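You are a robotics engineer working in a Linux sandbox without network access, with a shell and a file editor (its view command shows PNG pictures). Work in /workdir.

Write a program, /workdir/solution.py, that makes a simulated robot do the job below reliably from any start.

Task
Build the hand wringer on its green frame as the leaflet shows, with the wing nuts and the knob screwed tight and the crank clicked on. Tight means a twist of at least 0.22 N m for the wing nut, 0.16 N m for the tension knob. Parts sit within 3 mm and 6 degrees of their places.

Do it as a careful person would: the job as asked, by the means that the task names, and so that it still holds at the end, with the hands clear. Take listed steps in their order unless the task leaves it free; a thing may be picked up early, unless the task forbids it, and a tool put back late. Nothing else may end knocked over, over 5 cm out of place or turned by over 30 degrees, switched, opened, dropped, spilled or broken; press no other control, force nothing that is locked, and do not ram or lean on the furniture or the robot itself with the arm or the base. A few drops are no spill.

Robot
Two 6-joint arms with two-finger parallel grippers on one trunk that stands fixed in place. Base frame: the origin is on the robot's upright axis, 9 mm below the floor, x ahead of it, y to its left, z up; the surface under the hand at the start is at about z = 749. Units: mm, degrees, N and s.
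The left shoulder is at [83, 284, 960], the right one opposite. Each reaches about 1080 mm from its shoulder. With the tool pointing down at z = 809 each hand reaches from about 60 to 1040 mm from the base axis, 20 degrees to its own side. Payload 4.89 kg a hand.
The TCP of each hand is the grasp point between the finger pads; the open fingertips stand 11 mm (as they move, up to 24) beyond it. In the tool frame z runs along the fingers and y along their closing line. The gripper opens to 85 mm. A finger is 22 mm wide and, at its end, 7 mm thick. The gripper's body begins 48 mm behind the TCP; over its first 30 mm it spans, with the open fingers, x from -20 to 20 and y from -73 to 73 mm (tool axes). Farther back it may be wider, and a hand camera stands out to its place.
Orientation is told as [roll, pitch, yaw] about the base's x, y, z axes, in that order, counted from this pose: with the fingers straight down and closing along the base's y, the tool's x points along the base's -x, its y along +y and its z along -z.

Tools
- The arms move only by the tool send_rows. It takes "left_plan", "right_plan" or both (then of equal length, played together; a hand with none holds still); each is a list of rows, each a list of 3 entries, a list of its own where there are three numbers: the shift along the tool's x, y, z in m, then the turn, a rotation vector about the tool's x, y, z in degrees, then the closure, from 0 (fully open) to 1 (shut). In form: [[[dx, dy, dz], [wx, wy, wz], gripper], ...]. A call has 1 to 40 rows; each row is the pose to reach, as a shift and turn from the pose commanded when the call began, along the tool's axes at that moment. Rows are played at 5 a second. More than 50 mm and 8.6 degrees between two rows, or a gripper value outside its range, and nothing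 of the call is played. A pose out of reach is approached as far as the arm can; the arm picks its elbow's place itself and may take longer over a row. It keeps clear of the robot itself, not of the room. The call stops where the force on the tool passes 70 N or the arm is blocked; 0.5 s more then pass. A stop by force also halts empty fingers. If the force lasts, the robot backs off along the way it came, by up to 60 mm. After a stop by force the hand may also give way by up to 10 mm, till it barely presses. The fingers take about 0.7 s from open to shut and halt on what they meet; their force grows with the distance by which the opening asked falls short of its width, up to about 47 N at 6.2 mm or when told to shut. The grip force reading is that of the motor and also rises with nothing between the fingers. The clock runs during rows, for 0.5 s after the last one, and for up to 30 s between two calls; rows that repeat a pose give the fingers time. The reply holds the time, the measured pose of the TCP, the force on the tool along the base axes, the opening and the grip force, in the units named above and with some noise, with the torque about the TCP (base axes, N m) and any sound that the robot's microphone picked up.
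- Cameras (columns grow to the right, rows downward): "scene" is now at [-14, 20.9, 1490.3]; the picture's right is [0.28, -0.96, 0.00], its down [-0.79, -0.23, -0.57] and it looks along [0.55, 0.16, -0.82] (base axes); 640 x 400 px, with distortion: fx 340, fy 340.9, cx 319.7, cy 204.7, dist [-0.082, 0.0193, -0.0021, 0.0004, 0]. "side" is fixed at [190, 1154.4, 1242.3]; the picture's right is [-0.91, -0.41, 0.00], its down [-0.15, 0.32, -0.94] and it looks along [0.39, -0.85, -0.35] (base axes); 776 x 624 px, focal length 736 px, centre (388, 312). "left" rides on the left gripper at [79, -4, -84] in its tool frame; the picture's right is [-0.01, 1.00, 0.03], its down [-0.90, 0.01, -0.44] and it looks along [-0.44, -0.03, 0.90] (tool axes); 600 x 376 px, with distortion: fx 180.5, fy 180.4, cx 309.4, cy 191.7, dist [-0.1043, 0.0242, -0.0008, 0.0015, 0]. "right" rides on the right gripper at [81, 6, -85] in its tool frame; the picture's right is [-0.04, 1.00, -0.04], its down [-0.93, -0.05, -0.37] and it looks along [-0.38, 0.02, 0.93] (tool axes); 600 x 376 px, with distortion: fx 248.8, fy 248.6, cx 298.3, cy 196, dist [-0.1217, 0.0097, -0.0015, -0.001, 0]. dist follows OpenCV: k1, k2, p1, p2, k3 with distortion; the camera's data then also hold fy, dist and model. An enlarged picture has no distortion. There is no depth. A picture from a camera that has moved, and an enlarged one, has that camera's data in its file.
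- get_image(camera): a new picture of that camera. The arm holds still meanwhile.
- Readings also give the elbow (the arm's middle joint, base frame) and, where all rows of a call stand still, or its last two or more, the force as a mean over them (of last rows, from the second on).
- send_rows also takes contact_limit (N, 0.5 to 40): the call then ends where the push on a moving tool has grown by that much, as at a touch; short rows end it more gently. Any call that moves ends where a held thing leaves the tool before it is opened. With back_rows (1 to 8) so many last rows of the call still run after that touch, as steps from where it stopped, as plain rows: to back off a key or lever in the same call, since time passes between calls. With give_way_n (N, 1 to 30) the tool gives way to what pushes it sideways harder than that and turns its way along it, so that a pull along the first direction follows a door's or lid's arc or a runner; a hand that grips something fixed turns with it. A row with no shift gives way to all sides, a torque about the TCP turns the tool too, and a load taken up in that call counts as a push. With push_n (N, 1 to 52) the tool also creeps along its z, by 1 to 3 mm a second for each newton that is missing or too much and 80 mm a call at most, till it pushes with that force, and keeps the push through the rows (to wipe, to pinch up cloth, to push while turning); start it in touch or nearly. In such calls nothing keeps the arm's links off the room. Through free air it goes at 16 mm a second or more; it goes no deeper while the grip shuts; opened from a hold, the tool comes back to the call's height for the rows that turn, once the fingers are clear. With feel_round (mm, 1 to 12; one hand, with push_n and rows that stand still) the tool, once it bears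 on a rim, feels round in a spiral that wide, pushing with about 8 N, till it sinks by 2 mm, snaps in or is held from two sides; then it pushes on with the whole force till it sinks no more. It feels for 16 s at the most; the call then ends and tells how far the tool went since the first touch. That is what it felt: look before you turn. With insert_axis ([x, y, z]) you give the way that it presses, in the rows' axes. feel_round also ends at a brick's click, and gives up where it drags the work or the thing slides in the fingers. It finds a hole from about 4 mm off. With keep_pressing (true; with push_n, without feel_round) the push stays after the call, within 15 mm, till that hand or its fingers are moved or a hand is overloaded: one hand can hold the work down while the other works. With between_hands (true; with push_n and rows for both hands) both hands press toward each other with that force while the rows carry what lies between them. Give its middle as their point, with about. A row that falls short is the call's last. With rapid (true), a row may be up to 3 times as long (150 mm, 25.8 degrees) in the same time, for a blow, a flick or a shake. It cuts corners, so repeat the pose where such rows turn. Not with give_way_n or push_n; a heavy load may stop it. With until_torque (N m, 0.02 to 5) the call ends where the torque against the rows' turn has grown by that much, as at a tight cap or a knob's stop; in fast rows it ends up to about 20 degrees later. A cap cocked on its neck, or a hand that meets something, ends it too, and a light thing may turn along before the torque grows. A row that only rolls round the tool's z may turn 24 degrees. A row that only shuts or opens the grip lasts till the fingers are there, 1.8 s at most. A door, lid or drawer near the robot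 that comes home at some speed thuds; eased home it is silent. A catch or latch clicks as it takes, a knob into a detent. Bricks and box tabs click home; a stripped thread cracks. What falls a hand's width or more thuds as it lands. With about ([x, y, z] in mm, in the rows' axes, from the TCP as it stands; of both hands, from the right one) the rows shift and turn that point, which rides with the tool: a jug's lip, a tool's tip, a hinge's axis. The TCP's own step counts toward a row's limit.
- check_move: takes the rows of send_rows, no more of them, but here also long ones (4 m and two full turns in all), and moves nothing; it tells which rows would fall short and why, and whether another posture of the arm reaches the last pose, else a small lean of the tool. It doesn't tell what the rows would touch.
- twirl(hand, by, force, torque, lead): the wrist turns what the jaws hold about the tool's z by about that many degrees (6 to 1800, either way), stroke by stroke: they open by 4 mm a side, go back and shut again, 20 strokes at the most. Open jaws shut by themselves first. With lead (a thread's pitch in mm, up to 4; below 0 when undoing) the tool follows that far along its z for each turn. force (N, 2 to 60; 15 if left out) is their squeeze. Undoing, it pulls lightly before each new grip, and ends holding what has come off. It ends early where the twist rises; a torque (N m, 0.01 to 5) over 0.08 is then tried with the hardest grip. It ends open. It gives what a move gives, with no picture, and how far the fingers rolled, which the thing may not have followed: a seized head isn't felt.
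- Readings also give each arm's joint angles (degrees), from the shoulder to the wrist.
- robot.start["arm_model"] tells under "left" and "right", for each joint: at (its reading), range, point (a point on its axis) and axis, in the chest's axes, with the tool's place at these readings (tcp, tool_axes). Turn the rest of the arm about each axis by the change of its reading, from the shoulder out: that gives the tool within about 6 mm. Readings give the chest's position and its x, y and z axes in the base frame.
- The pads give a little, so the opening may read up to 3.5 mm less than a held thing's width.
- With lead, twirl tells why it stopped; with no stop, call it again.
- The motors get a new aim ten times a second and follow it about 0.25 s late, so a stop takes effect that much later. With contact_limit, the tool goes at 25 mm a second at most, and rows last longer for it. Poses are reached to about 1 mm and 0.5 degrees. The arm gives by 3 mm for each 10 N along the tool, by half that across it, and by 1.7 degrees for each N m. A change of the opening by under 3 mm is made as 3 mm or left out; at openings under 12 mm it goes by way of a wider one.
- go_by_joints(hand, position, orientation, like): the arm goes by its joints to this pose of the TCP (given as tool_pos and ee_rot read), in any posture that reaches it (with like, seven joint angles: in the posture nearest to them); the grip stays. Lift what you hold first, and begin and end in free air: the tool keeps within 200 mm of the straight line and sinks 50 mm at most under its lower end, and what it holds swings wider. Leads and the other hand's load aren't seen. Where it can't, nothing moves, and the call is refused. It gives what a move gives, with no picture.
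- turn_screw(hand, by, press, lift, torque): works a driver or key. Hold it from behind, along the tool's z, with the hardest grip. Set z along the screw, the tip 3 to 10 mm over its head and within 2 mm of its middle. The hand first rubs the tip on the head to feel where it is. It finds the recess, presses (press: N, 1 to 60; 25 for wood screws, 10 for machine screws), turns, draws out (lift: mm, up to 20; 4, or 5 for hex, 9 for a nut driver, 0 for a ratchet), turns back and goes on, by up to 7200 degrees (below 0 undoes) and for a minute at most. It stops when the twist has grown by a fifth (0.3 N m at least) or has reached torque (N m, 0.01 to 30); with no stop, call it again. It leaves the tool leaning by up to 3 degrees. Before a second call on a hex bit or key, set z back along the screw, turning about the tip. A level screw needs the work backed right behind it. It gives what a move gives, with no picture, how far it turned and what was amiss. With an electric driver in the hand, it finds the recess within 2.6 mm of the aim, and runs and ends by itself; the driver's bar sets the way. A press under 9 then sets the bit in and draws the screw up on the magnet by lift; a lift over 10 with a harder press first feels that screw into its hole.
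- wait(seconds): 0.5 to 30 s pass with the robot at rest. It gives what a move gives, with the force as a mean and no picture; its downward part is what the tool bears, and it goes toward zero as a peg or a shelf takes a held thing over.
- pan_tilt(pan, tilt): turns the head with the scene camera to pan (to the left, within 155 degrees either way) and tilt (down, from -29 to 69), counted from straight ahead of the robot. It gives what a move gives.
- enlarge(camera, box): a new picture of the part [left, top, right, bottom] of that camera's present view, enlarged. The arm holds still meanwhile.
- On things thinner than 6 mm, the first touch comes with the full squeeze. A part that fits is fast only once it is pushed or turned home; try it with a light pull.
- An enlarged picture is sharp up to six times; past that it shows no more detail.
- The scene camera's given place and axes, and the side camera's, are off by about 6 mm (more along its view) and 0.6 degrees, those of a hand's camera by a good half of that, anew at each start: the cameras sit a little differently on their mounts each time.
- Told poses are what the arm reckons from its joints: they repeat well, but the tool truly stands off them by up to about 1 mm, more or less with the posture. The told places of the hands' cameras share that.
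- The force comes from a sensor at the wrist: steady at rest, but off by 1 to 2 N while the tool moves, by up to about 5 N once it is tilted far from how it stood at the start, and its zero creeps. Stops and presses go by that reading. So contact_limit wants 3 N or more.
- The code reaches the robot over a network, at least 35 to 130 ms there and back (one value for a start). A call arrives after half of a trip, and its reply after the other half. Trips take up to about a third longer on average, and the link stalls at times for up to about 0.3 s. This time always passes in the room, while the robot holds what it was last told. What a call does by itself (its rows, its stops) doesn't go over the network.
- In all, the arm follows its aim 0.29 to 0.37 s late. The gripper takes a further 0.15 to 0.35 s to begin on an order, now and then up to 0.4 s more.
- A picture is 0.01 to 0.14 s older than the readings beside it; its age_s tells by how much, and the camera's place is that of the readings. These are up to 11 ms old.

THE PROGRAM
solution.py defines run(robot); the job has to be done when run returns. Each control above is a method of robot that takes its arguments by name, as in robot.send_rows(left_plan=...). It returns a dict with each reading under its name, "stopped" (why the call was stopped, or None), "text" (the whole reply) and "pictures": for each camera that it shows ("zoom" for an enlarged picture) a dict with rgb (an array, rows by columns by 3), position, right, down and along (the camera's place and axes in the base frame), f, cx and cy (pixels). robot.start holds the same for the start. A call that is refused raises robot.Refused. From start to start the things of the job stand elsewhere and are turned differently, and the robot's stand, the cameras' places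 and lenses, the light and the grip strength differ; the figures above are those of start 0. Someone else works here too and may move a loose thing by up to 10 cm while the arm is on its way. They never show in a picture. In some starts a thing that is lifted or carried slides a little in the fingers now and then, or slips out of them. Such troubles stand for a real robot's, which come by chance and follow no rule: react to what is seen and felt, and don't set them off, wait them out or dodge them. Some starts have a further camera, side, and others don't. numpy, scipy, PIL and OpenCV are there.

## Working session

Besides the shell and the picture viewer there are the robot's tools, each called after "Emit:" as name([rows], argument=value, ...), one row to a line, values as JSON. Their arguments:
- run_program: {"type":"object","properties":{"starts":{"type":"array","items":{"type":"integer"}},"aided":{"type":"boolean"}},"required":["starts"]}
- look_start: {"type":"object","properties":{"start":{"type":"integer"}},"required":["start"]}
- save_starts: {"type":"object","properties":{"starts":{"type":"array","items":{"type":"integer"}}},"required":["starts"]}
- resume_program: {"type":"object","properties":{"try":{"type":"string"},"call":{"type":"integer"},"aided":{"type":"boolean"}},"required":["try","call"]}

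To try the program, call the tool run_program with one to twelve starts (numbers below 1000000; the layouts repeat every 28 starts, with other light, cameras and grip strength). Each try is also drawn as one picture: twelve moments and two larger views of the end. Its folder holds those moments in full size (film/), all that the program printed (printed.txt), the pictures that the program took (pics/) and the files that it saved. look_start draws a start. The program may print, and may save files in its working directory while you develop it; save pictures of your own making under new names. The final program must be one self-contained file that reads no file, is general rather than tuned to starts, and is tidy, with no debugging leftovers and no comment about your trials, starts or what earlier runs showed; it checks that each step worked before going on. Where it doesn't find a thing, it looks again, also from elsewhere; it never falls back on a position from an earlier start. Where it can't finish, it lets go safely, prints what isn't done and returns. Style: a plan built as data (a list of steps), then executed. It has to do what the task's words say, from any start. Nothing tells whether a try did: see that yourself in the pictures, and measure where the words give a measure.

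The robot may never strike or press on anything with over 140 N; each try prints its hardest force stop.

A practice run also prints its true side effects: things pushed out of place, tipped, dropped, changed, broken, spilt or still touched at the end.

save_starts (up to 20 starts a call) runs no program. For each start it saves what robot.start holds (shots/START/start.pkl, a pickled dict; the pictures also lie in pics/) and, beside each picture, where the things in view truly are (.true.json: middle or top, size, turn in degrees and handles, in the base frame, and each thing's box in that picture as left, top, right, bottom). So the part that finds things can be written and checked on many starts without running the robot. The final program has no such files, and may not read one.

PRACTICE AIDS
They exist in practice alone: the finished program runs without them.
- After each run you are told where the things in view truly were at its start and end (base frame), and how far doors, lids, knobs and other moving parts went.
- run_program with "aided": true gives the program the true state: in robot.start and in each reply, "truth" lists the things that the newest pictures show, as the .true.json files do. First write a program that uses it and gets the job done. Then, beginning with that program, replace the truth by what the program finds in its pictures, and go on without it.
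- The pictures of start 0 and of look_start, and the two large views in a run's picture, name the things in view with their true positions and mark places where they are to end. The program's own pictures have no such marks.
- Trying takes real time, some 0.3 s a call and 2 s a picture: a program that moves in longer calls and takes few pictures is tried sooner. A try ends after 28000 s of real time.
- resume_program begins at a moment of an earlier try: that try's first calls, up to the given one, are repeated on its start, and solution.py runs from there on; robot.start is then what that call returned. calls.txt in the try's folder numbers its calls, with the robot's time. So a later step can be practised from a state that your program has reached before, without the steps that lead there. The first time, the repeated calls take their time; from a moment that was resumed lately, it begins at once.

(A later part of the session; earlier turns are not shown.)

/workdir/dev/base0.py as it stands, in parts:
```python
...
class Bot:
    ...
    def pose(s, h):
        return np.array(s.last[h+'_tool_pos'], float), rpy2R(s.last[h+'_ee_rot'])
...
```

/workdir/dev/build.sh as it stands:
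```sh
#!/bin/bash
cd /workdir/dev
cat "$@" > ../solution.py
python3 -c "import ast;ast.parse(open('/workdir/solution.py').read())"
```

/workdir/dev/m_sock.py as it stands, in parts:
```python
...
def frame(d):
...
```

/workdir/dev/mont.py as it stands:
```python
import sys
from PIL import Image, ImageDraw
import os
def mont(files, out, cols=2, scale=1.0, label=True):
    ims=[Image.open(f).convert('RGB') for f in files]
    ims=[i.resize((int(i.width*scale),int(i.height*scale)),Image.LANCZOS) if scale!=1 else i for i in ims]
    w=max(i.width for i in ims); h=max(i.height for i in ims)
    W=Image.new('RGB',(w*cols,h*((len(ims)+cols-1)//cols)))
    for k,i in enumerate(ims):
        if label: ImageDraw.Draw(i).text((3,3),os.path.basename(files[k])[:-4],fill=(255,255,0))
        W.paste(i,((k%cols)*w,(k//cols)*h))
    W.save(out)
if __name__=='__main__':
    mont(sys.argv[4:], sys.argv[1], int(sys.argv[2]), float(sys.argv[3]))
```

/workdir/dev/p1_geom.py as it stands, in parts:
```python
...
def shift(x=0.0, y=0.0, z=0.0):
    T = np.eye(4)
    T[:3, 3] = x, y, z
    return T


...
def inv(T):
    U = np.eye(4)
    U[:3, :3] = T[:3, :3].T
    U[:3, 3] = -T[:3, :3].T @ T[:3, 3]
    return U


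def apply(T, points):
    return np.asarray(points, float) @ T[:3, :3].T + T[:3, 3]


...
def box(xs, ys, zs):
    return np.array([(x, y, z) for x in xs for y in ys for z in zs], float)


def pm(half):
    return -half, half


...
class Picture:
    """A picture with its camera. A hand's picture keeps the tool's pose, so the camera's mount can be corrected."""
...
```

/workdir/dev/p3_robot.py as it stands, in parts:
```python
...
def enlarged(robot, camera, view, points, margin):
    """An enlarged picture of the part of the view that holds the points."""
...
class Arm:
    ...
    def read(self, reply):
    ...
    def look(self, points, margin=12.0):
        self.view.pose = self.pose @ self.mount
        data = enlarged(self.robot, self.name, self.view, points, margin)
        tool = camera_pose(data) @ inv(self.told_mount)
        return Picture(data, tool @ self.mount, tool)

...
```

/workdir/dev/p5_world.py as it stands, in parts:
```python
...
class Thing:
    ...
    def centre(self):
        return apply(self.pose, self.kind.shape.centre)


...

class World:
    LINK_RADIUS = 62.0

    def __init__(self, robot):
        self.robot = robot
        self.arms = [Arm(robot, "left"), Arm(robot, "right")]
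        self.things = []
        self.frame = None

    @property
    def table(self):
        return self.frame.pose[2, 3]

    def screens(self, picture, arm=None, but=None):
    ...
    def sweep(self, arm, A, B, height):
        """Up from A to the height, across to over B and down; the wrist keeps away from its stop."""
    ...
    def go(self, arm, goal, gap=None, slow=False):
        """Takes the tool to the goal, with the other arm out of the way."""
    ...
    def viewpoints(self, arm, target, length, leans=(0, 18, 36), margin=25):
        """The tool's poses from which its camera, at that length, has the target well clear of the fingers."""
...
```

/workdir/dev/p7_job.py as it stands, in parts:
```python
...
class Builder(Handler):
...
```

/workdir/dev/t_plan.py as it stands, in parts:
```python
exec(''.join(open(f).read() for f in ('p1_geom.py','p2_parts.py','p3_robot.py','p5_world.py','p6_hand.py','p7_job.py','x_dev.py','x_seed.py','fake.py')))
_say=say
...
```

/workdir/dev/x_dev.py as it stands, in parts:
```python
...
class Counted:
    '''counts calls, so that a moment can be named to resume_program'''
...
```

Emit:
resume_program(try="013_start0", call=18)

```text
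start 0: the program crashed; ended at 92 s after 24 calls; force stops 0; side effects: none; picture: runs/016_start0/film.png
truly, at the start (base frame, mm): drip pan middle [509.0, 210.0, 760.0], turned -100.0 degrees; pale bearing block middle [497.0, 344.0, 761.0], turned -136.0 degrees; dark bearing block middle [507.0, 478.0, 766.0], turned 172.0 degrees; coil spring middle [351.0, 46.0, 763.0], turned -152.0 degrees; feed board middle [596.0, -159.0, 755.0], turned -10.0 degrees; pale bearing block middle [546.0, 84.0, 761.0], turned 33.0 degrees; dark bearing block middle [657.0, -34.0, 766.0], turned 129.0 degrees; coil spring middle [432.0, 54.0, 763.0], turned -59.0 degrees; feed board middle [526.0, -272.0, 755.0], turned 21.0 degrees; grey roller middle [727.0, 588.0, 780.0], turned 103.0 degrees; white roller middle [699.0, 664.0, 780.0], turned 103.0 degrees; pressure bar middle [812.0, 331.0, 755.0], turned 156.0 degrees; top bridge middle [398.0, 227.0, 759.0], turned -95.0 degrees; gear guard middle [552.0, 415.0, 803.0], turned -83.0 degrees; wing nut middle [448.0, -109.0, 758.0], turned -13.0 degrees; wing nut middle [327.0, -303.0, 758.0], turned 42.0 degrees
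truly, at the end (base frame, mm): drip pan middle [509.0, 210.0, 760.0], turned -100.0 degrees; pale bearing block middle [497.0, 344.0, 761.0], turned -136.0 degrees; dark bearing block middle [507.0, 478.0, 766.0], turned 172.0 degrees; coil spring middle [351.0, 46.0, 763.0], turned -152.0 degrees; feed board middle [596.0, -159.0, 755.0], turned -10.0 degrees; pale bearing block middle [546.0, 84.0, 761.0], turned 33.0 degrees; dark bearing block middle [657.0, -34.0, 766.0], turned 129.0 degrees; coil spring middle [432.0, 54.0, 763.0], turned -59.0 degrees; feed board middle [526.0, -272.0, 755.0], turned 21.0 degrees; grey roller middle [727.0, 588.0, 780.0], turned 103.0 degrees; white roller middle [699.0, 664.0, 780.0], turned 103.0 degrees; pressure bar middle [812.0, 331.0, 755.0], turned 156.0 degrees; top bridge middle [620.0, 219.0, 957.0], turned -97.0 degrees; gear guard middle [552.0, 415.0, 803.0], turned -83.0 degrees; wing nut middle [443.0, -19.0, 758.0], turned 98.0 degrees; wing nut middle [327.0, -303.0, 758.0], turned 42.0 degrees
locate top bridge left 0.94 [0.02 0.29 0.16 0.   0.   0.16]
 grip None 28.1 28 [-0.08  0.06  0.13 -0.    0.2  -0.24] [ 0.5 -0.7  0.5]
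 lifted 28.1 [ 0.1 -0.6 -2.1] [0.1 0.  0. ]
== top bridge left 0.0 release at 0.0
 in hand 0.9 [-0.31 -0.12  0.63  0.07  0.06 -0.06]
 guide 0.94 [-0.59  0.31 -0.05  0.    0.01 -0.02]
 down 19 None [ 0.28 -0.19 18.7  -0.05 -0.04 -0.1 ] [-0.5 -0.6 -2.2] [ 0.09 -0.07  0.02]
 down 3.0 None [ 0.06 -0.02  3.1  -0.05 -0.04 -0.1 ] [-0.5 -0.8 -2.4] [ 0.12 -0.07  0.02]
 down -1.5 None [ 0.05  0.13  0.3   0.05 -0.04 -0.1 ] [-0.5 -1.   1.7] [ 0.32 -0.15  0.04]
 let go 40.7 None []
 seated 0.83 [-0.55  0.48 -0.04  0.05  0.01 -0.06]
STATE 11 call 35
relay wing nut left 39.8 5.0 [372.53 208.97 748.88   0.     0.   150.  ]
locate wing nut left 0.94 [-0.45 -0.31 -0.37  0.    0.34 -0.  ]
 grip None 0.0 39.8 [-0.04 -0.08  0.14 -0.06 -0.1  -0.05] [-1.1 -1.   0.2]
Traceback (most recent call last):
  File "solution.py", line 1182, in run
    _,arm,g,yaw=w.fetch(NUT,ways); L=arm.load
                ~~~~~~~^^^^^^^^^^
  File "solution.py", line 1014, in fetch
    self.pick(arm, thing, grasp)
    ~~~~~~~~~^^^^^^^^^^^^^^^^^^^
  File "solution.py", line 965, in pick
    raise Trouble("the fingers did not close on the " + thing.kind.name)
<run_path>.Trouble: the fingers did not close on the wing nut
```

```bash
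cd /workdir; python3 dev/mont.py /tmp/m.png 3 0.8 $(for n in 1 2 5 8 11 14 17 20 23; do echo shots/$n/pics/000_scene.png; done); python3 -c "
import json;d=json.load(open('shots/1/pics/000_scene.true.json'));print({k:(v if k!='things' else v[:2]) for k,v in d.items()})"; ls shots/1/pics
```

```text
{'time_s': 0.0, 'things': [{'name': 'drip pan', 'centre': [634.0, 144.0, 743.0], 'size': [172.0, 52.0, 22.0], 'yaw': -75.0, 'tilt': 0, 'foot_top_z': [732.0, 754.0], 'box': [265, 197, 331, 224]}, {'name': 'pale bearing block', 'centre': [495.0, 325.0, 743.0], 'size': [23.0, 36.0, 23.0], 'yaw': 81.0, 'tilt': 0, 'foot_top_z': [732.0, 755.0], 'box': [209, 238, 226, 257]}]}
000_left.json
000_left.png
000_left.true.json
000_right.json
000_right.png
000_right.true.json
000_scene.json
000_scene.png
000_scene.true.json
000_side.json
000_side.png
000_side.true.json
```

View /tmp/m.png

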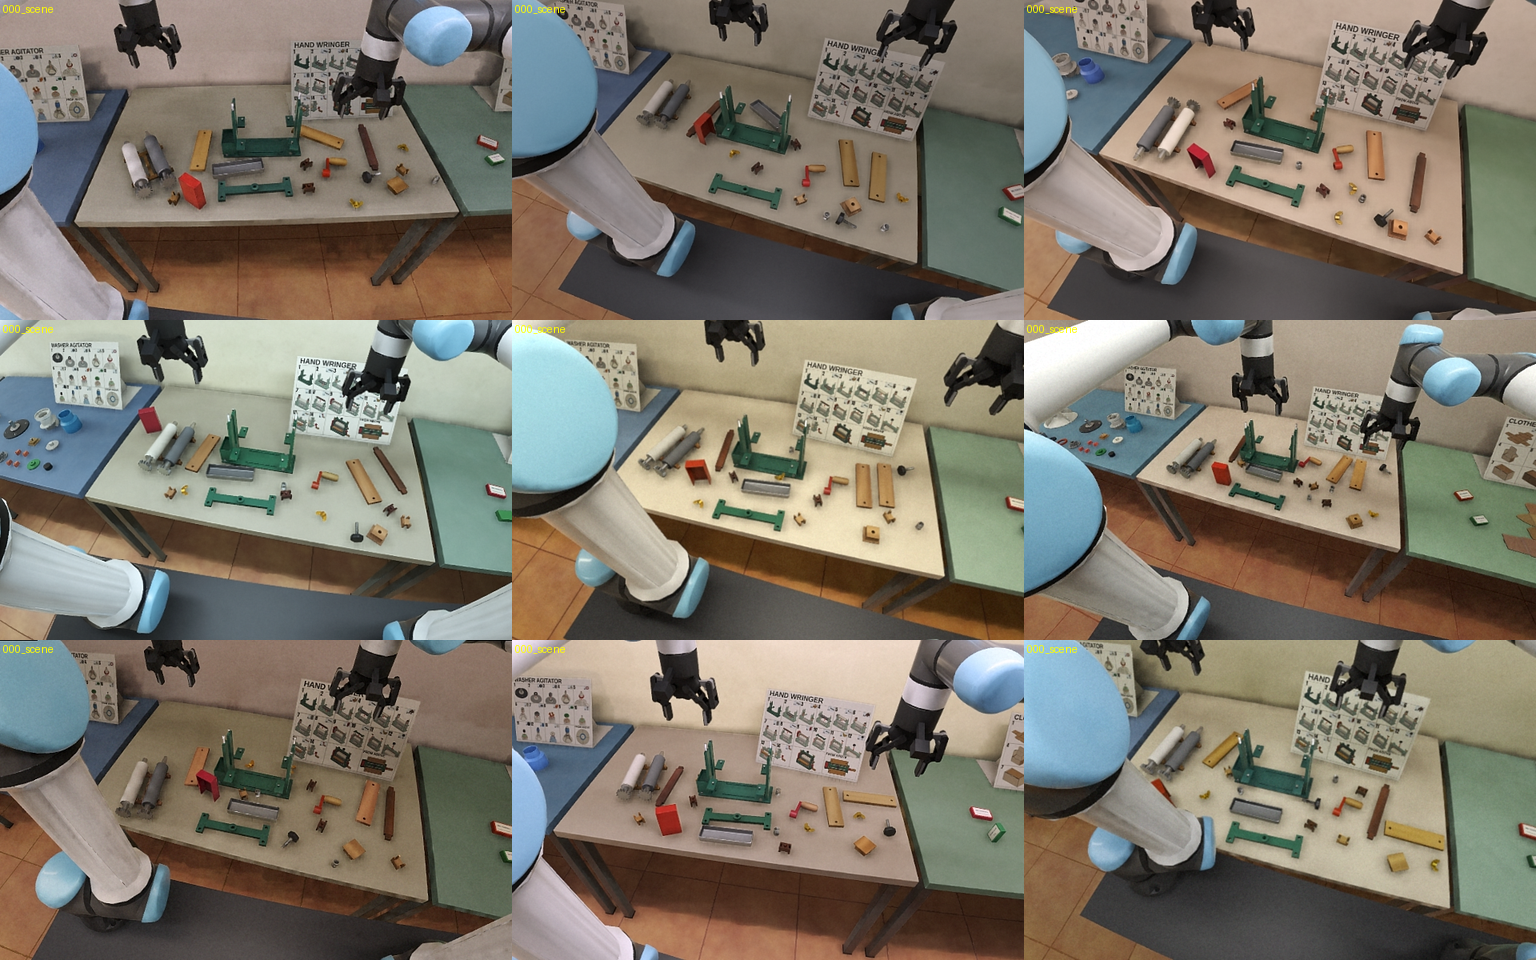

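```bash
cd /workdir/dev; python3 - <<'EOF'
s=open('p5_world.py').read()
s=s.replace("""        self.frame = None

    @property
    def table(self):
        return self.frame.pose[2, 3]
""","""        self.frame = None

    @property
    def table(self):
        return self.frame.pose[2, 3] if self.frame else BENCH_HEIGHT
""").replace("class World:","BENCH_HEIGHT = 745.0      # a first guess, till the frame is found\n\n\nclass World:")
open('p5_world.py','w').write(s)
EOF
cat > x_sweep.py <<'EOF'
def pdict(p): return dict(rgb=p.rgb,f=p.f[0],fy=p.f[1],cx=p.centre[0],cy=p.centre[1],dist=p.dist,pose=p.pose,tool=p.tool)
def run(robot):
    truth={}
    class Spy(Counted):
        def __getattr__(s,k):
            f=Counted.__getattr__(s,k)
            def call(**a):
                r=f(**a)
                T=r.get('truth') or []
                for t in (T['things'] if isinstance(T,dict) else T): truth[(t['name'],*np.round(np.array(t['centre'][:2])/10))]=t
                return r
            return call
    w=Builder(Spy(robot)); out=[]
    for arm,targets in ((w.arms[0],((740,115),(740,560),(390,560))),(w.arms[1],((390,115),(390,-330),(740,-330)))):
        for x,y in targets:
            t=np.array([x,y,w.table])
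            w.go(arm,w.viewpoints(arm,t,480,(0,))[0],85)
            p=arm.look(apply(arm.pose@shift(*apply(inv(arm.pose),t)),box(pm(200),pm(330),(0,))),0)
            out.append(dict(pdict(p),cam=arm.name))
    w.go(w.arms[1],None)
    s=Picture(robot.get_image(camera='scene')['pictures']['scene']); out.append(dict(pdict(s),cam='scene'))
    out.append(dict(pdict(Picture(enlarged(robot,'scene',s,box((600,950),(-450,300),(745,1000)),0))),cam='scene'))
    pickle.dump(dict(pics=out,truth=list(truth.values())),open('sweep.pkl','wb'))
EOF
./build.sh $(cat PARTS) x_dev.py x_sweep.py
```

```text
(no output)
```

Emit:
run_program(starts=[101,102,103,104,105,106,107,108,109,110,111,112], aided=true)

```text
start 101: the program ran to its end; ended at 32 s after 17 calls; force stops 0; side effects: none; picture: runs/017_start101/film.png
truly, at the start (base frame, mm): drip pan middle [462.0, 112.0, 747.0], turned -92.0 degrees; pale bearing block middle [522.0, 159.0, 747.0], turned -61.0 degrees; dark bearing block middle [609.0, -74.0, 753.0], turned -107.0 degrees; coil spring middle [533.0, 111.0, 750.0], turned -159.0 degrees; feed board middle [584.0, -284.0, 742.0], turned -14.0 degrees; pale bearing block middle [363.0, -369.0, 747.0], turned -61.0 degrees; dark bearing block middle [448.0, -120.0, 753.0], turned -106.0 degrees; coil spring middle [323.0, -170.0, 750.0], turned -35.0 degrees; feed board middle [623.0, 365.0, 742.0], turned -175.0 degrees; grey roller middle [489.0, 475.0, 767.0], turned 97.0 degrees; white roller middle [469.0, 554.0, 767.0], turned 97.0 degrees; pressure bar middle [556.0, -359.0, 742.0], turned 172.0 degrees; top bridge middle [380.0, 162.0, 746.0], turned -91.0 degrees; gear guard middle [500.0, 276.0, 790.0], turned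 159.0 degrees; wing nut middle [668.0, 166.0, 745.0], turned 146.0 degrees; wing nut middle [676.0, 5.0, 745.0], turned -10.0 degrees
truly, at the end (base frame, mm): drip pan middle [462.0, 112.0, 747.0], turned -92.0 degrees; pale bearing block middle [522.0, 159.0, 747.0], turned -61.0 degrees; dark bearing block middle [609.0, -74.0, 753.0], turned -107.0 degrees; coil spring middle [533.0, 111.0, 750.0], turned -159.0 degrees; feed board middle [584.0, -284.0, 742.0], turned -14.0 degrees; pale bearing block middle [363.0, -369.0, 747.0], turned -61.0 degrees; dark bearing block middle [448.0, -120.0, 753.0], turned -106.0 degrees; coil spring middle [323.0, -170.0, 750.0], turned -35.0 degrees; feed board middle [623.0, 365.0, 742.0], turned -175.0 degrees; grey roller middle [489.0, 475.0, 767.0], turned 97.0 degrees; white roller middle [469.0, 554.0, 767.0], turned 97.0 degrees; pressure bar middle [556.0, -359.0, 742.0], turned 172.0 degrees; top bridge middle [380.0, 162.0, 746.0], turned -91.0 degrees; gear guard middle [500.0, 276.0, 790.0], turned 159.0 degrees; wing nut middle [668.0, 166.0, 745.0], turned 146.0 degrees; wing nut middle [676.0, 5.0, 745.0], turned -10.0 degrees

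start 102: the program ran to its end; ended at 33 s after 17 calls; force stops 0; side effects: none; picture: runs/017_start102/film.png
truly, at the start (base frame, mm): drip pan middle [435.0, 230.0, 749.0], turned -84.0 degrees; pale bearing block middle [457.0, -78.0, 749.0], turned -62.0 degrees; dark bearing block middle [340.0, 44.0, 755.0], turned 95.0 degrees; coil spring middle [351.0, 444.0, 752.0], turned -160.0 degrees; feed board middle [609.0, -119.0, 744.0], turned -3.0 degrees; pale bearing block middle [364.0, -45.0, 749.0], turned 21.0 degrees; dark bearing block middle [707.0, 6.0, 755.0], turned -138.0 degrees; coil spring middle [490.0, 92.0, 752.0], turned 122.0 degrees; feed board middle [617.0, -244.0, 744.0], turned 170.0 degrees; grey roller middle [643.0, 623.0, 768.0], turned 111.0 degrees; white roller middle [605.0, 694.0, 768.0], turned 111.0 degrees; pressure bar middle [732.0, 398.0, 744.0], turned 12.0 degrees; top bridge middle [344.0, 229.0, 748.0], turned -87.0 degrees; gear guard middle [474.0, 457.0, 792.0], turned 152.0 degrees; wing nut middle [445.0, -249.0, 747.0], turned -152.0 degrees; wing nut middle [417.0, 564.0, 747.0], turned 49.0 degrees
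truly, at the end (base frame, mm): drip pan middle [435.0, 230.0, 749.0], turned -84.0 degrees; pale bearing block middle [457.0, -78.0, 749.0], turned -62.0 degrees; dark bearing block middle [340.0, 44.0, 755.0], turned 95.0 degrees; coil spring middle [351.0, 444.0, 752.0], turned -160.0 degrees; feed board middle [609.0, -119.0, 744.0], turned -3.0 degrees; pale bearing block middle [364.0, -45.0, 749.0], turned 21.0 degrees; dark bearing block middle [707.0, 6.0, 755.0], turned -138.0 degrees; coil spring middle [490.0, 92.0, 752.0], turned 122.0 degrees; feed board middle [617.0, -244.0, 744.0], turned 170.0 degrees; grey roller middle [643.0, 623.0, 768.0], turned 111.0 degrees; white roller middle [605.0, 694.0, 768.0], turned 111.0 degrees; pressure bar middle [732.0, 398.0, 744.0], turned 12.0 degrees; top bridge middle [344.0, 229.0, 748.0], turned -87.0 degrees; gear guard middle [474.0, 457.0, 792.0], turned 152.0 degrees; wing nut middle [445.0, -249.0, 747.0], turned -152.0 degrees; wing nut middle [417.0, 564.0, 747.0], turned 49.0 degrees

start 103: the program ran to its end; ended at 33 s after 17 calls; force stops 0; side effects: none; picture: runs/017_start103/film.png
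truly, at the start (base frame, mm): drip pan middle [495.0, 187.0, 757.0], turned -104.0 degrees; pale bearing block middle [542.0, 420.0, 758.0], turned -153.0 degrees; dark bearing block middle [465.0, -196.0, 763.0], turned -71.0 degrees; coil spring middle [727.0, 78.0, 760.0], turned 123.0 degrees; feed board middle [577.0, -88.0, 752.0], turned -13.0 degrees; pale bearing block middle [766.0, 376.0, 758.0], turned -94.0 degrees; dark bearing block middle [550.0, -146.0, 763.0], turned 84.0 degrees; coil spring middle [391.0, 2.0, 760.0], turned -150.0 degrees; feed board middle [595.0, -255.0, 752.0], turned -153.0 degrees; grey roller middle [685.0, 615.0, 777.0], turned 66.0 degrees; white roller middle [708.0, 693.0, 777.0], turned 66.0 degrees; pressure bar middle [590.0, 479.0, 752.0], turned -21.0 degrees; top bridge middle [413.0, 266.0, 756.0], turned -104.0 degrees; gear guard middle [429.0, 632.0, 800.0], turned -7.0 degrees; wing nut middle [430.0, 65.0, 755.0], turned -95.0 degrees; wing nut middle [713.0, 1.0, 755.0], turned -26.0 degrees
truly, at the end (base frame, mm): drip pan middle [495.0, 187.0, 757.0], turned -104.0 degrees; pale bearing block middle [542.0, 420.0, 758.0], turned -153.0 degrees; dark bearing block middle [465.0, -196.0, 763.0], turned -71.0 degrees; coil spring middle [727.0, 78.0, 760.0], turned 123.0 degrees; feed board middle [577.0, -88.0, 752.0], turned -13.0 degrees; pale bearing block middle [766.0, 376.0, 758.0], turned -94.0 degrees; dark bearing block middle [550.0, -146.0, 763.0], turned 84.0 degrees; coil spring middle [391.0, 2.0, 760.0], turned -150.0 degrees; feed board middle [595.0, -255.0, 752.0], turned -153.0 degrees; grey roller middle [685.0, 615.0, 777.0], turned 66.0 degrees; white roller middle [708.0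, 693.0, 777.0], turned 66.0 degrees; pressure bar middle [590.0, 479.0, 752.0], turned -21.0 degrees; top bridge middle [413.0, 266.0, 756.0], turned -104.0 degrees; gear guard middle [429.0, 632.0, 800.0], turned -7.0 degrees; wing nut middle [430.0, 65.0, 755.0], turned -95.0 degrees; wing nut middle [713.0, 1.0, 755.0], turned -26.0 degrees

start 104: the program ran to its end; ended at 33 s after 17 calls; force stops 0; side effects: none; picture: runs/017_start104/film.png
truly, at the start (base frame, mm): drip pan middle [561.0, 247.0, 754.0], turned -84.0 degrees; pale bearing block middle [555.0, 560.0, 755.0], turned 143.0 degrees; dark bearing block middle [559.0, 54.0, 760.0], turned -2.0 degrees; coil spring middle [617.0, 92.0, 757.0], turned 22.0 degrees; feed board middle [791.0, -83.0, 749.0], turned 11.0 degrees; pale bearing block middle [804.0, 432.0, 755.0], turned 94.0 degrees; dark bearing block middle [683.0, 412.0, 760.0], turned 121.0 degrees; coil spring middle [807.0, 123.0, 757.0], turned -69.0 degrees; feed board middle [862.0, -215.0, 749.0], turned -86.0 degrees; grey roller middle [779.0, 614.0, 774.0], turned 103.0 degrees; white roller middle [751.0, 690.0, 774.0], turned 103.0 degrees; pressure bar middle [747.0, 534.0, 749.0], turned 2.0 degrees; top bridge middle [646.0, 235.0, 753.0], turned -82.0 degrees; gear guard middle [542.0, 432.0, 797.0], turned 29.0 degrees; wing nut middle [662.0, -9.0, 752.0], turned 52.0 degrees; wing nut middle [761.0, -176.0, 752.0], turned -78.0 degrees
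truly, at the end (base frame, mm): drip pan middle [561.0, 247.0, 754.0], turned -84.0 degrees; pale bearing block middle [555.0, 560.0, 755.0], turned 143.0 degrees; dark bearing block middle [559.0, 54.0, 760.0], turned -2.0 degrees; coil spring middle [617.0, 92.0, 757.0], turned 22.0 degrees; feed board middle [791.0, -83.0, 749.0], turned 11.0 degrees; pale bearing block middle [804.0, 432.0, 755.0], turned 94.0 degrees; dark bearing block middle [683.0, 412.0, 760.0], turned 121.0 degrees; coil spring middle [807.0, 123.0, 757.0], turned -69.0 degrees; feed board middle [862.0, -215.0, 749.0], turned -86.0 degrees; grey roller middle [779.0, 614.0, 774.0], turned 103.0 degrees; white roller middle [751.0, 690.0, 774.0], turned 103.0 degrees; pressure bar middle [747.0, 534.0, 749.0], turned 2.0 degrees; top bridge middle [646.0, 235.0, 753.0], turned -82.0 degrees; gear guard middle [542.0, 432.0, 797.0], turned 29.0 degrees; wing nut middle [662.0, -9.0, 752.0], turned 52.0 degrees; wing nut middle [761.0, -176.0, 752.0], turned -78.0 degrees

start 105: the program ran to its end; ended at 35 s after 17 calls; force stops 0; side effects: none; picture: runs/017_start105/film.png
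truly, at the start (base frame, mm): drip pan middle [560.0, 274.0, 759.0], turned -105.0 degrees; pale bearing block middle [534.0, 117.0, 760.0], turned -154.0 degrees; dark bearing block middle [628.0, 249.0, 765.0], turned 5.0 degrees; coil spring middle [593.0, -7.0, 762.0], turned -60.0 degrees; feed board middle [697.0, -157.0, 754.0], turned -7.0 degrees; pale bearing block middle [486.0, 42.0, 760.0], turned 52.0 degrees; dark bearing block middle [535.0, 466.0, 765.0], turned -154.0 degrees; coil spring middle [780.0, 282.0, 762.0], turned 122.0 degrees; feed board middle [602.0, -271.0, 754.0], turned -19.0 degrees; grey roller middle [642.0, 593.0, 779.0], turned 71.0 degrees; white roller middle [660.0, 672.0, 779.0], turned 71.0 degrees; pressure bar middle [728.0, 479.0, 754.0], turned -11.0 degrees; top bridge middle [470.0, 278.0, 758.0], turned -97.0 degrees; gear guard middle [596.0, 406.0, 802.0], turned 115.0 degrees; wing nut middle [608.0, 50.0, 757.0], turned 145.0 degrees; wing nut middle [775.0, 204.0, 757.0], turned 157.0 degrees
truly, at the end (base frame, mm): drip pan middle [560.0, 274.0, 759.0], turned -105.0 degrees; pale bearing block middle [534.0, 117.0, 760.0], turned -154.0 degrees; dark bearing block middle [628.0, 249.0, 765.0], turned 5.0 degrees; coil spring middle [593.0, -7.0, 762.0], turned -60.0 degrees; feed board middle [697.0, -157.0, 754.0], turned -7.0 degrees; pale bearing block middle [486.0, 42.0, 760.0], turned 52.0 degrees; dark bearing block middle [535.0, 466.0, 765.0], turned -154.0 degrees; coil spring middle [780.0, 282.0, 762.0], turned 122.0 degrees; feed board middle [602.0, -271.0, 754.0], turned -19.0 degrees; grey roller middle [642.0, 593.0, 779.0], turned 71.0 degrees; white roller middle [660.0, 672.0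, 779.0], turned 71.0 degrees; pressure bar middle [728.0, 479.0, 754.0], turned -11.0 degrees; top bridge middle [470.0, 278.0, 758.0], turned -97.0 degrees; gear guard middle [596.0, 406.0, 802.0], turned 115.0 degrees; wing nut middle [608.0, 50.0, 757.0], turned 145.0 degrees; wing nut middle [775.0, 204.0, 757.0], turned 157.0 degrees

start 106: the program ran to its end; ended at 31 s after 17 calls; force stops 0; side effects: none; picture: runs/017_start106/film.png
truly, at the start (base frame, mm): drip pan middle [634.0, 165.0, 760.0], turned -81.0 degrees; pale bearing block middle [637.0, -68.0, 761.0], turned 30.0 degrees; dark bearing block middle [640.0, 367.0, 766.0], turned 107.0 degrees; coil spring middle [589.0, -95.0, 763.0], turned 60.0 degrees; feed board middle [842.0, -123.0, 755.0], turned 13.0 degrees; pale bearing block middle [606.0, -350.0, 761.0], turned -27.0 degrees; dark bearing block middle [707.0, 145.0, 766.0], turned 99.0 degrees; coil spring middle [679.0, -299.0, 763.0], turned -75.0 degrees; feed board middle [858.0, -273.0, 755.0], turned 60.0 degrees; grey roller middle [856.0, 552.0, 780.0], turned 127.0 degrees; white roller middle [800.0, 610.0, 780.0], turned 127.0 degrees; pressure bar middle [803.0, 382.0, 755.0], turned 4.0 degrees; top bridge middle [542.0, 248.0, 759.0], turned -86.0 degrees; gear guard middle [549.0, 437.0, 803.0], turned 120.0 degrees; wing nut middle [667.0, 290.0, 758.0], turned 162.0 degrees; wing nut middle [720.0, 60.0, 758.0], turned -130.0 degrees
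truly, at the end (base frame, mm): drip pan middle [634.0, 165.0, 760.0], turned -81.0 degrees; pale bearing block middle [637.0, -68.0, 761.0], turned 30.0 degrees; dark bearing block middle [640.0, 367.0, 766.0], turned 107.0 degrees; coil spring middle [589.0, -95.0, 763.0], turned 60.0 degrees; feed board middle [842.0, -123.0, 755.0], turned 13.0 degrees; pale bearing block middle [606.0, -350.0, 761.0], turned -27.0 degrees; dark bearing block middle [707.0, 145.0, 766.0], turned 99.0 degrees; coil spring middle [679.0, -299.0, 763.0], turned -75.0 degrees; feed board middle [858.0, -273.0, 755.0], turned 60.0 degrees; grey roller middle [856.0, 552.0, 780.0], turned 127.0 degrees; white roller middle [800.0, 610.0, 780.0], turned 127.0 degrees; pressure bar middle [803.0, 382.0, 755.0], turned 4.0 degrees; top bridge middle [542.0, 248.0, 759.0], turned -86.0 degrees; gear guard middle [549.0, 437.0, 803.0], turned 120.0 degrees; wing nut middle [667.0, 290.0, 758.0], turned 162.0 degrees; wing nut middle [720.0, 60.0, 758.0], turned -130.0 degrees

start 107: the program ran to its end; ended at 34 s after 17 calls; force stops 0; side effects: none; picture: runs/017_start107/film.png
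truly, at the start (base frame, mm): drip pan middle [348.0, 233.0, 747.0], turned -87.0 degrees; pale bearing block middle [333.0, -63.0, 748.0], turned -7.0 degrees; dark bearing block middle [349.0, 46.0, 753.0], turned -16.0 degrees; coil spring middle [552.0, 6.0, 750.0], turned 62.0 degrees; feed board middle [570.0, 455.0, 742.0], turned 164.0 degrees; pale bearing block middle [469.0, 389.0, 748.0], turned 129.0 degrees; dark bearing block middle [530.0, -92.0, 753.0], turned 168.0 degrees; coil spring middle [403.0, 312.0, 750.0], turned 156.0 degrees; feed board middle [417.0, -285.0, 742.0], turned -90.0 degrees; grey roller middle [501.0, 589.0, 767.0], turned 86.0 degrees; white roller middle [496.0, 670.0, 767.0], turned 86.0 degrees; pressure bar middle [477.0, -161.0, 742.0], turned -8.0 degrees; top bridge middle [262.0, 172.0, 746.0], turned -85.0 degrees; gear guard middle [284.0, 532.0, 790.0], turned -40.0 degrees; wing nut middle [335.0, -355.0, 745.0], turned -9.0 degrees; wing nut middle [352.0, 424.0, 745.0], turned 144.0 degrees
truly, at the end (base frame, mm): drip pan middle [348.0, 233.0, 747.0], turned -87.0 degrees; pale bearing block middle [333.0, -63.0, 748.0], turned -7.0 degrees; dark bearing block middle [349.0, 46.0, 753.0], turned -16.0 degrees; coil spring middle [552.0, 6.0, 750.0], turned 62.0 degrees; feed board middle [570.0, 455.0, 742.0], turned 164.0 degrees; pale bearing block middle [469.0, 389.0, 748.0], turned 129.0 degrees; dark bearing block middle [530.0, -92.0, 753.0], turned 168.0 degrees; coil spring middle [403.0, 312.0, 750.0], turned 156.0 degrees; feed board middle [417.0, -285.0, 742.0], turned -90.0 degrees; grey roller middle [501.0, 589.0, 767.0], turned 86.0 degrees; white roller middle [496.0, 670.0,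 767.0], turned 86.0 degrees; pressure bar middle [477.0, -161.0, 742.0], turned -8.0 degrees; top bridge middle [262.0, 172.0, 746.0], turned -85.0 degrees; gear guard middle [284.0, 532.0, 790.0], turned -40.0 degrees; wing nut middle [335.0, -355.0, 745.0], turned -9.0 degrees; wing nut middle [352.0, 424.0, 745.0], turned 144.0 degrees

start 108: the program ran to its end; ended at 34 s after 17 calls; force stops 0; side effects: none; picture: runs/017_start108/film.png
truly, at the start (base frame, mm): drip pan middle [395.0, 126.0, 742.0], turned -90.0 degrees; pale bearing block middle [589.0, -42.0, 742.0], turned 54.0 degrees; dark bearing block middle [328.0, -41.0, 748.0], turned -51.0 degrees; coil spring middle [284.0, -195.0, 745.0], turned 21.0 degrees; feed board middle [452.0, -249.0, 737.0], turned -165.0 degrees; pale bearing block middle [402.0, 383.0, 742.0], turned -112.0 degrees; dark bearing block middle [482.0, -21.0, 748.0], turned 12.0 degrees; coil spring middle [284.0, -357.0, 745.0], turned 168.0 degrees; feed board middle [454.0, 665.0, 737.0], turned 15.0 degrees; grey roller middle [577.0, 441.0, 762.0], turned 86.0 degrees; white roller middle [579.0, 521.0, 762.0], turned 86.0 degrees; pressure bar middle [501.0, -317.0, 737.0], turned -172.0 degrees; top bridge middle [305.0, 177.0, 741.0], turned -93.0 degrees; gear guard middle [466.0, 333.0, 785.0], turned 102.0 degrees; wing nut middle [616.0, 49.0, 740.0], turned 152.0 degrees; wing nut middle [383.0, 480.0, 740.0], turned 143.0 degrees
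truly, at the end (base frame, mm): drip pan middle [395.0, 126.0, 742.0], turned -90.0 degrees; pale bearing block middle [589.0, -42.0, 742.0], turned 54.0 degrees; dark bearing block middle [328.0, -41.0, 748.0], turned -51.0 degrees; coil spring middle [284.0, -195.0, 745.0], turned 21.0 degrees; feed board middle [452.0, -249.0, 737.0], turned -165.0 degrees; pale bearing block middle [402.0, 383.0, 742.0], turned -112.0 degrees; dark bearing block middle [482.0, -21.0, 748.0], turned 12.0 degrees; coil spring middle [284.0, -357.0, 745.0], turned 168.0 degrees; feed board middle [454.0, 665.0, 737.0], turned 15.0 degrees; grey roller middle [577.0, 441.0, 762.0], turned 86.0 degrees; white roller middle [579.0, 521.0, 762.0], turned 86.0 degrees; pressure bar middle [501.0, -317.0, 737.0], turned -172.0 degrees; top bridge middle [305.0, 177.0, 741.0], turned -93.0 degrees; gear guard middle [466.0, 333.0, 785.0], turned 102.0 degrees; wing nut middle [616.0, 49.0, 740.0], turned 152.0 degrees; wing nut middle [383.0, 480.0, 740.0], turned 143.0 degrees

start 109: the program ran to its end; ended at 33 s after 17 calls; force stops 0; side effects: none; picture: runs/017_start109/film.png
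truly, at the start (base frame, mm): drip pan middle [648.0, 217.0, 751.0], turned -90.0 degrees; pale bearing block middle [638.0, 413.0, 751.0], turned -124.0 degrees; dark bearing block middle [836.0, -21.0, 757.0], turned 74.0 degrees; coil spring middle [808.0, 257.0, 754.0], turned 5.0 degrees; feed board middle [795.0, -109.0, 746.0], turned 6.0 degrees; pale bearing block middle [857.0, 63.0, 751.0], turned -81.0 degrees; dark bearing block middle [509.0, 415.0, 757.0], turned -53.0 degrees; coil spring middle [596.0, -310.0, 754.0], turned 135.0 degrees; feed board middle [768.0, -288.0, 746.0], turned 144.0 degrees; grey roller middle [742.0, 597.0, 771.0], turned 98.0 degrees; white roller middle [721.0, 674.0, 771.0], turned 98.0 degrees; pressure bar middle [699.0, 512.0, 746.0], turned 11.0 degrees; top bridge middle [515.0, 253.0, 750.0], turned -90.0 degrees; gear guard middle [821.0, 407.0, 794.0], turned -113.0 degrees; wing nut middle [669.0, 81.0, 749.0], turned 52.0 degrees; wing nut middle [665.0, -168.0, 749.0], turned 121.0 degrees
truly, at the end (base frame, mm): drip pan middle [648.0, 217.0, 751.0], turned -90.0 degrees; pale bearing block middle [638.0, 413.0, 751.0], turned -124.0 degrees; dark bearing block middle [836.0, -21.0, 757.0], turned 74.0 degrees; coil spring middle [808.0, 257.0, 754.0], turned 5.0 degrees; feed board middle [795.0, -109.0, 746.0], turned 6.0 degrees; pale bearing block middle [857.0, 63.0, 751.0], turned -81.0 degrees; dark bearing block middle [509.0, 415.0, 757.0], turned -53.0 degrees; coil spring middle [596.0, -310.0, 754.0], turned 135.0 degrees; feed board middle [768.0, -288.0, 746.0], turned 144.0 degrees; grey roller middle [742.0, 597.0, 771.0], turned 98.0 degrees; white roller middle [721.0, 674.0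, 771.0], turned 98.0 degrees; pressure bar middle [699.0, 512.0, 746.0], turned 11.0 degrees; top bridge middle [515.0, 253.0, 750.0], turned -90.0 degrees; gear guard middle [821.0, 407.0, 794.0], turned -113.0 degrees; wing nut middle [669.0, 81.0, 749.0], turned 52.0 degrees; wing nut middle [665.0, -168.0, 749.0], turned 121.0 degrees

start 110: the program ran to its end; ended at 33 s after 17 calls; force stops 0; side effects: none; picture: runs/017_start110/film.png
truly, at the start (base frame, mm): drip pan middle [429.0, 240.0, 744.0], turned -81.0 degrees; pale bearing block middle [351.0, -305.0, 745.0], turned -113.0 degrees; dark bearing block middle [435.0, 4.0, 750.0], turned -128.0 degrees; coil spring middle [420.0, 361.0, 747.0], turned -14.0 degrees; feed board middle [667.0, 17.0, 739.0], turned -74.0 degrees; pale bearing block middle [553.0, 54.0, 745.0], turned -132.0 degrees; dark bearing block middle [646.0, 427.0, 750.0], turned -130.0 degrees; coil spring middle [367.0, 44.0, 747.0], turned 144.0 degrees; feed board middle [603.0, -217.0, 739.0], turned 29.0 degrees; grey roller middle [542.0, 608.0, 764.0], turned 63.0 degrees; white roller middle [569.0, 684.0, 764.0], turned 63.0 degrees; pressure bar middle [499.0, 497.0, 739.0], turned 5.0 degrees; top bridge middle [345.0, 202.0, 743.0], turned -86.0 degrees; gear guard middle [497.0, 370.0, 787.0], turned 163.0 degrees; wing nut middle [485.0, 89.0, 742.0], turned 155.0 degrees; wing nut middle [375.0, -25.0, 742.0], turned 150.0 degrees
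truly, at the end (base frame, mm): drip pan middle [429.0, 240.0, 744.0], turned -81.0 degrees; pale bearing block middle [351.0, -305.0, 745.0], turned -113.0 degrees; dark bearing block middle [435.0, 4.0, 750.0], turned -128.0 degrees; coil spring middle [420.0, 361.0, 747.0], turned -14.0 degrees; feed board middle [667.0, 17.0, 739.0], turned -74.0 degrees; pale bearing block middle [553.0, 54.0, 745.0], turned -132.0 degrees; dark bearing block middle [646.0, 427.0, 750.0], turned -130.0 degrees; coil spring middle [367.0, 44.0, 747.0], turned 144.0 degrees; feed board middle [603.0, -217.0, 739.0], turned 29.0 degrees; grey roller middle [542.0, 608.0, 764.0], turned 63.0 degrees; white roller middle [569.0, 684.0, 764.0], turned 63.0 degrees; pressure bar middle [499.0, 497.0, 739.0], turned 5.0 degrees; top bridge middle [345.0, 202.0, 743.0], turned -86.0 degrees; gear guard middle [497.0, 370.0, 787.0], turned 163.0 degrees; wing nut middle [485.0, 89.0, 742.0], turned 155.0 degrees; wing nut middle [375.0, -25.0, 742.0], turned 150.0 degrees

start 111: the program ran to its end; ended at 32 s after 17 calls; force stops 0; side effects: none; picture: runs/017_start111/film.png
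truly, at the start (base frame, mm): drip pan middle [479.0, 209.0, 748.0], turned -100.0 degrees; pale bearing block middle [666.0, 316.0, 748.0], turned -169.0 degrees; dark bearing block middle [531.0, 79.0, 754.0], turned 180.0 degrees; coil spring middle [365.0, 33.0, 751.0], turned 87.0 degrees; feed board middle [621.0, -133.0, 743.0], turned -18.0 degrees; pale bearing block middle [424.0, -14.0, 748.0], turned 6.0 degrees; dark bearing block middle [684.0, 47.0, 754.0], turned -170.0 degrees; coil spring middle [504.0, 379.0, 751.0], turned -102.0 degrees; feed board middle [552.0, -268.0, 743.0], turned -30.0 degrees; grey roller middle [617.0, 561.0, 768.0], turned 114.0 degrees; white roller middle [576.0, 630.0, 768.0], turned 114.0 degrees; pressure bar middle [575.0, 464.0, 743.0], turned 12.0 degrees; top bridge middle [377.0, 295.0, 747.0], turned -98.0 degrees; gear guard middle [562.0, 381.0, 791.0], turned 178.0 degrees; wing nut middle [364.0, -106.0, 746.0], turned 38.0 degrees; wing nut middle [537.0, 201.0, 746.0], turned 97.0 degrees
truly, at the end (base frame, mm): drip pan middle [479.0, 209.0, 748.0], turned -100.0 degrees; pale bearing block middle [666.0, 316.0, 748.0], turned -169.0 degrees; dark bearing block middle [531.0, 79.0, 754.0], turned 180.0 degrees; coil spring middle [365.0, 33.0, 751.0], turned 87.0 degrees; feed board middle [621.0, -133.0, 743.0], turned -18.0 degrees; pale bearing block middle [424.0, -14.0, 748.0], turned 6.0 degrees; dark bearing block middle [684.0, 47.0, 754.0], turned -170.0 degrees; coil spring middle [504.0, 379.0, 751.0], turned -102.0 degrees; feed board middle [552.0, -268.0, 743.0], turned -30.0 degrees; grey roller middle [617.0, 561.0, 768.0], turned 114.0 degrees; white roller middle [576.0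, 630.0, 768.0], turned 114.0 degrees; pressure bar middle [575.0, 464.0, 743.0], turned 12.0 degrees; top bridge middle [377.0, 295.0, 747.0], turned -98.0 degrees; gear guard middle [562.0, 381.0, 791.0], turned 178.0 degrees; wing nut middle [364.0, -106.0, 746.0], turned 38.0 degrees; wing nut middle [537.0, 201.0, 746.0], turned 97.0 degrees

start 112: the program ran to its end; ended at 33 s after 17 calls; force stops 0; side effects: none; picture: runs/017_start112/film.png
truly, at the start (base frame, mm): drip pan middle [509.0, 210.0, 760.0], turned -100.0 degrees; pale bearing block middle [497.0, 344.0, 761.0], turned -136.0 degrees; dark bearing block middle [507.0, 478.0, 766.0], turned 172.0 degrees; coil spring middle [351.0, 46.0, 763.0], turned -152.0 degrees; feed board middle [596.0, -159.0, 755.0], turned -10.0 degrees; pale bearing block middle [546.0, 84.0, 761.0], turned 33.0 degrees; dark bearing block middle [657.0, -34.0, 766.0], turned 129.0 degrees; coil spring middle [432.0, 54.0, 763.0], turned -59.0 degrees; feed board middle [526.0, -272.0, 755.0], turned 21.0 degrees; grey roller middle [727.0, 588.0, 780.0], turned 103.0 degrees; white roller middle [699.0, 664.0, 780.0], turned 103.0 degrees; pressure bar middle [812.0, 331.0, 755.0], turned 156.0 degrees; top bridge middle [398.0, 227.0, 759.0], turned -95.0 degrees; gear guard middle [552.0, 415.0, 803.0], turned -83.0 degrees; wing nut middle [448.0, -109.0, 758.0], turned -13.0 degrees; wing nut middle [327.0, -303.0, 758.0], turned 42.0 degrees
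truly, at the end (base frame, mm): drip pan middle [509.0, 210.0, 760.0], turned -100.0 degrees; pale bearing block middle [497.0, 344.0, 761.0], turned -136.0 degrees; dark bearing block middle [507.0, 478.0, 766.0], turned 172.0 degrees; coil spring middle [351.0, 46.0, 763.0], turned -152.0 degrees; feed board middle [596.0, -159.0, 755.0], turned -10.0 degrees; pale bearing block middle [546.0, 84.0, 761.0], turned 33.0 degrees; dark bearing block middle [657.0, -34.0, 766.0], turned 129.0 degrees; coil spring middle [432.0, 54.0, 763.0], turned -59.0 degrees; feed board middle [526.0, -272.0, 755.0], turned 21.0 degrees; grey roller middle [727.0, 588.0, 780.0], turned 103.0 degrees; white roller middle [699.0, 664.0, 780.0], turned 103.0 degrees; pressure bar middle [812.0, 331.0, 755.0], turned 156.0 degrees; top bridge middle [398.0, 227.0, 759.0], turned -95.0 degrees; gear guard middle [552.0, 415.0, 803.0], turned -83.0 degrees; wing nut middle [448.0, -109.0, 758.0], turned -13.0 degrees; wing nut middle [327.0, -303.0, 758.0], turned 42.0 degrees
```

```bash
cd /workdir
python3 - <<'EOF'
import pickle,numpy as np
from PIL import Image
for n in (101,106):
    d=pickle.load(open(f'/workdir/runs/017_start{n}/sweep.pkl','rb'))
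    print(len(d['truth']),[(round(p['f']),p['dist'] is None) for p in d['pics']])
    for i,p in enumerate(d['pics']): Image.fromarray(p['rgb'] if p['cam']=='scene' else p['rgb'][::-1,::-1]).save(f'/tmp/s{n}_{i}.png')
EOF
python3 dev/mont.py /tmp/m.png 3 0.85 /tmp/s101_{1,0,5,2,3,4}.png /tmp/s106_{1,0,5,2,3,7}.png
```

```text
16 [(346, True), (346, True), (346, True), (346, True), (346, True), (346, True), (322, False), (591, True)]
16 [(336, True), (336, True), (338, True), (349, True), (348, True), (348, True), (321, False), (624, True)]
```

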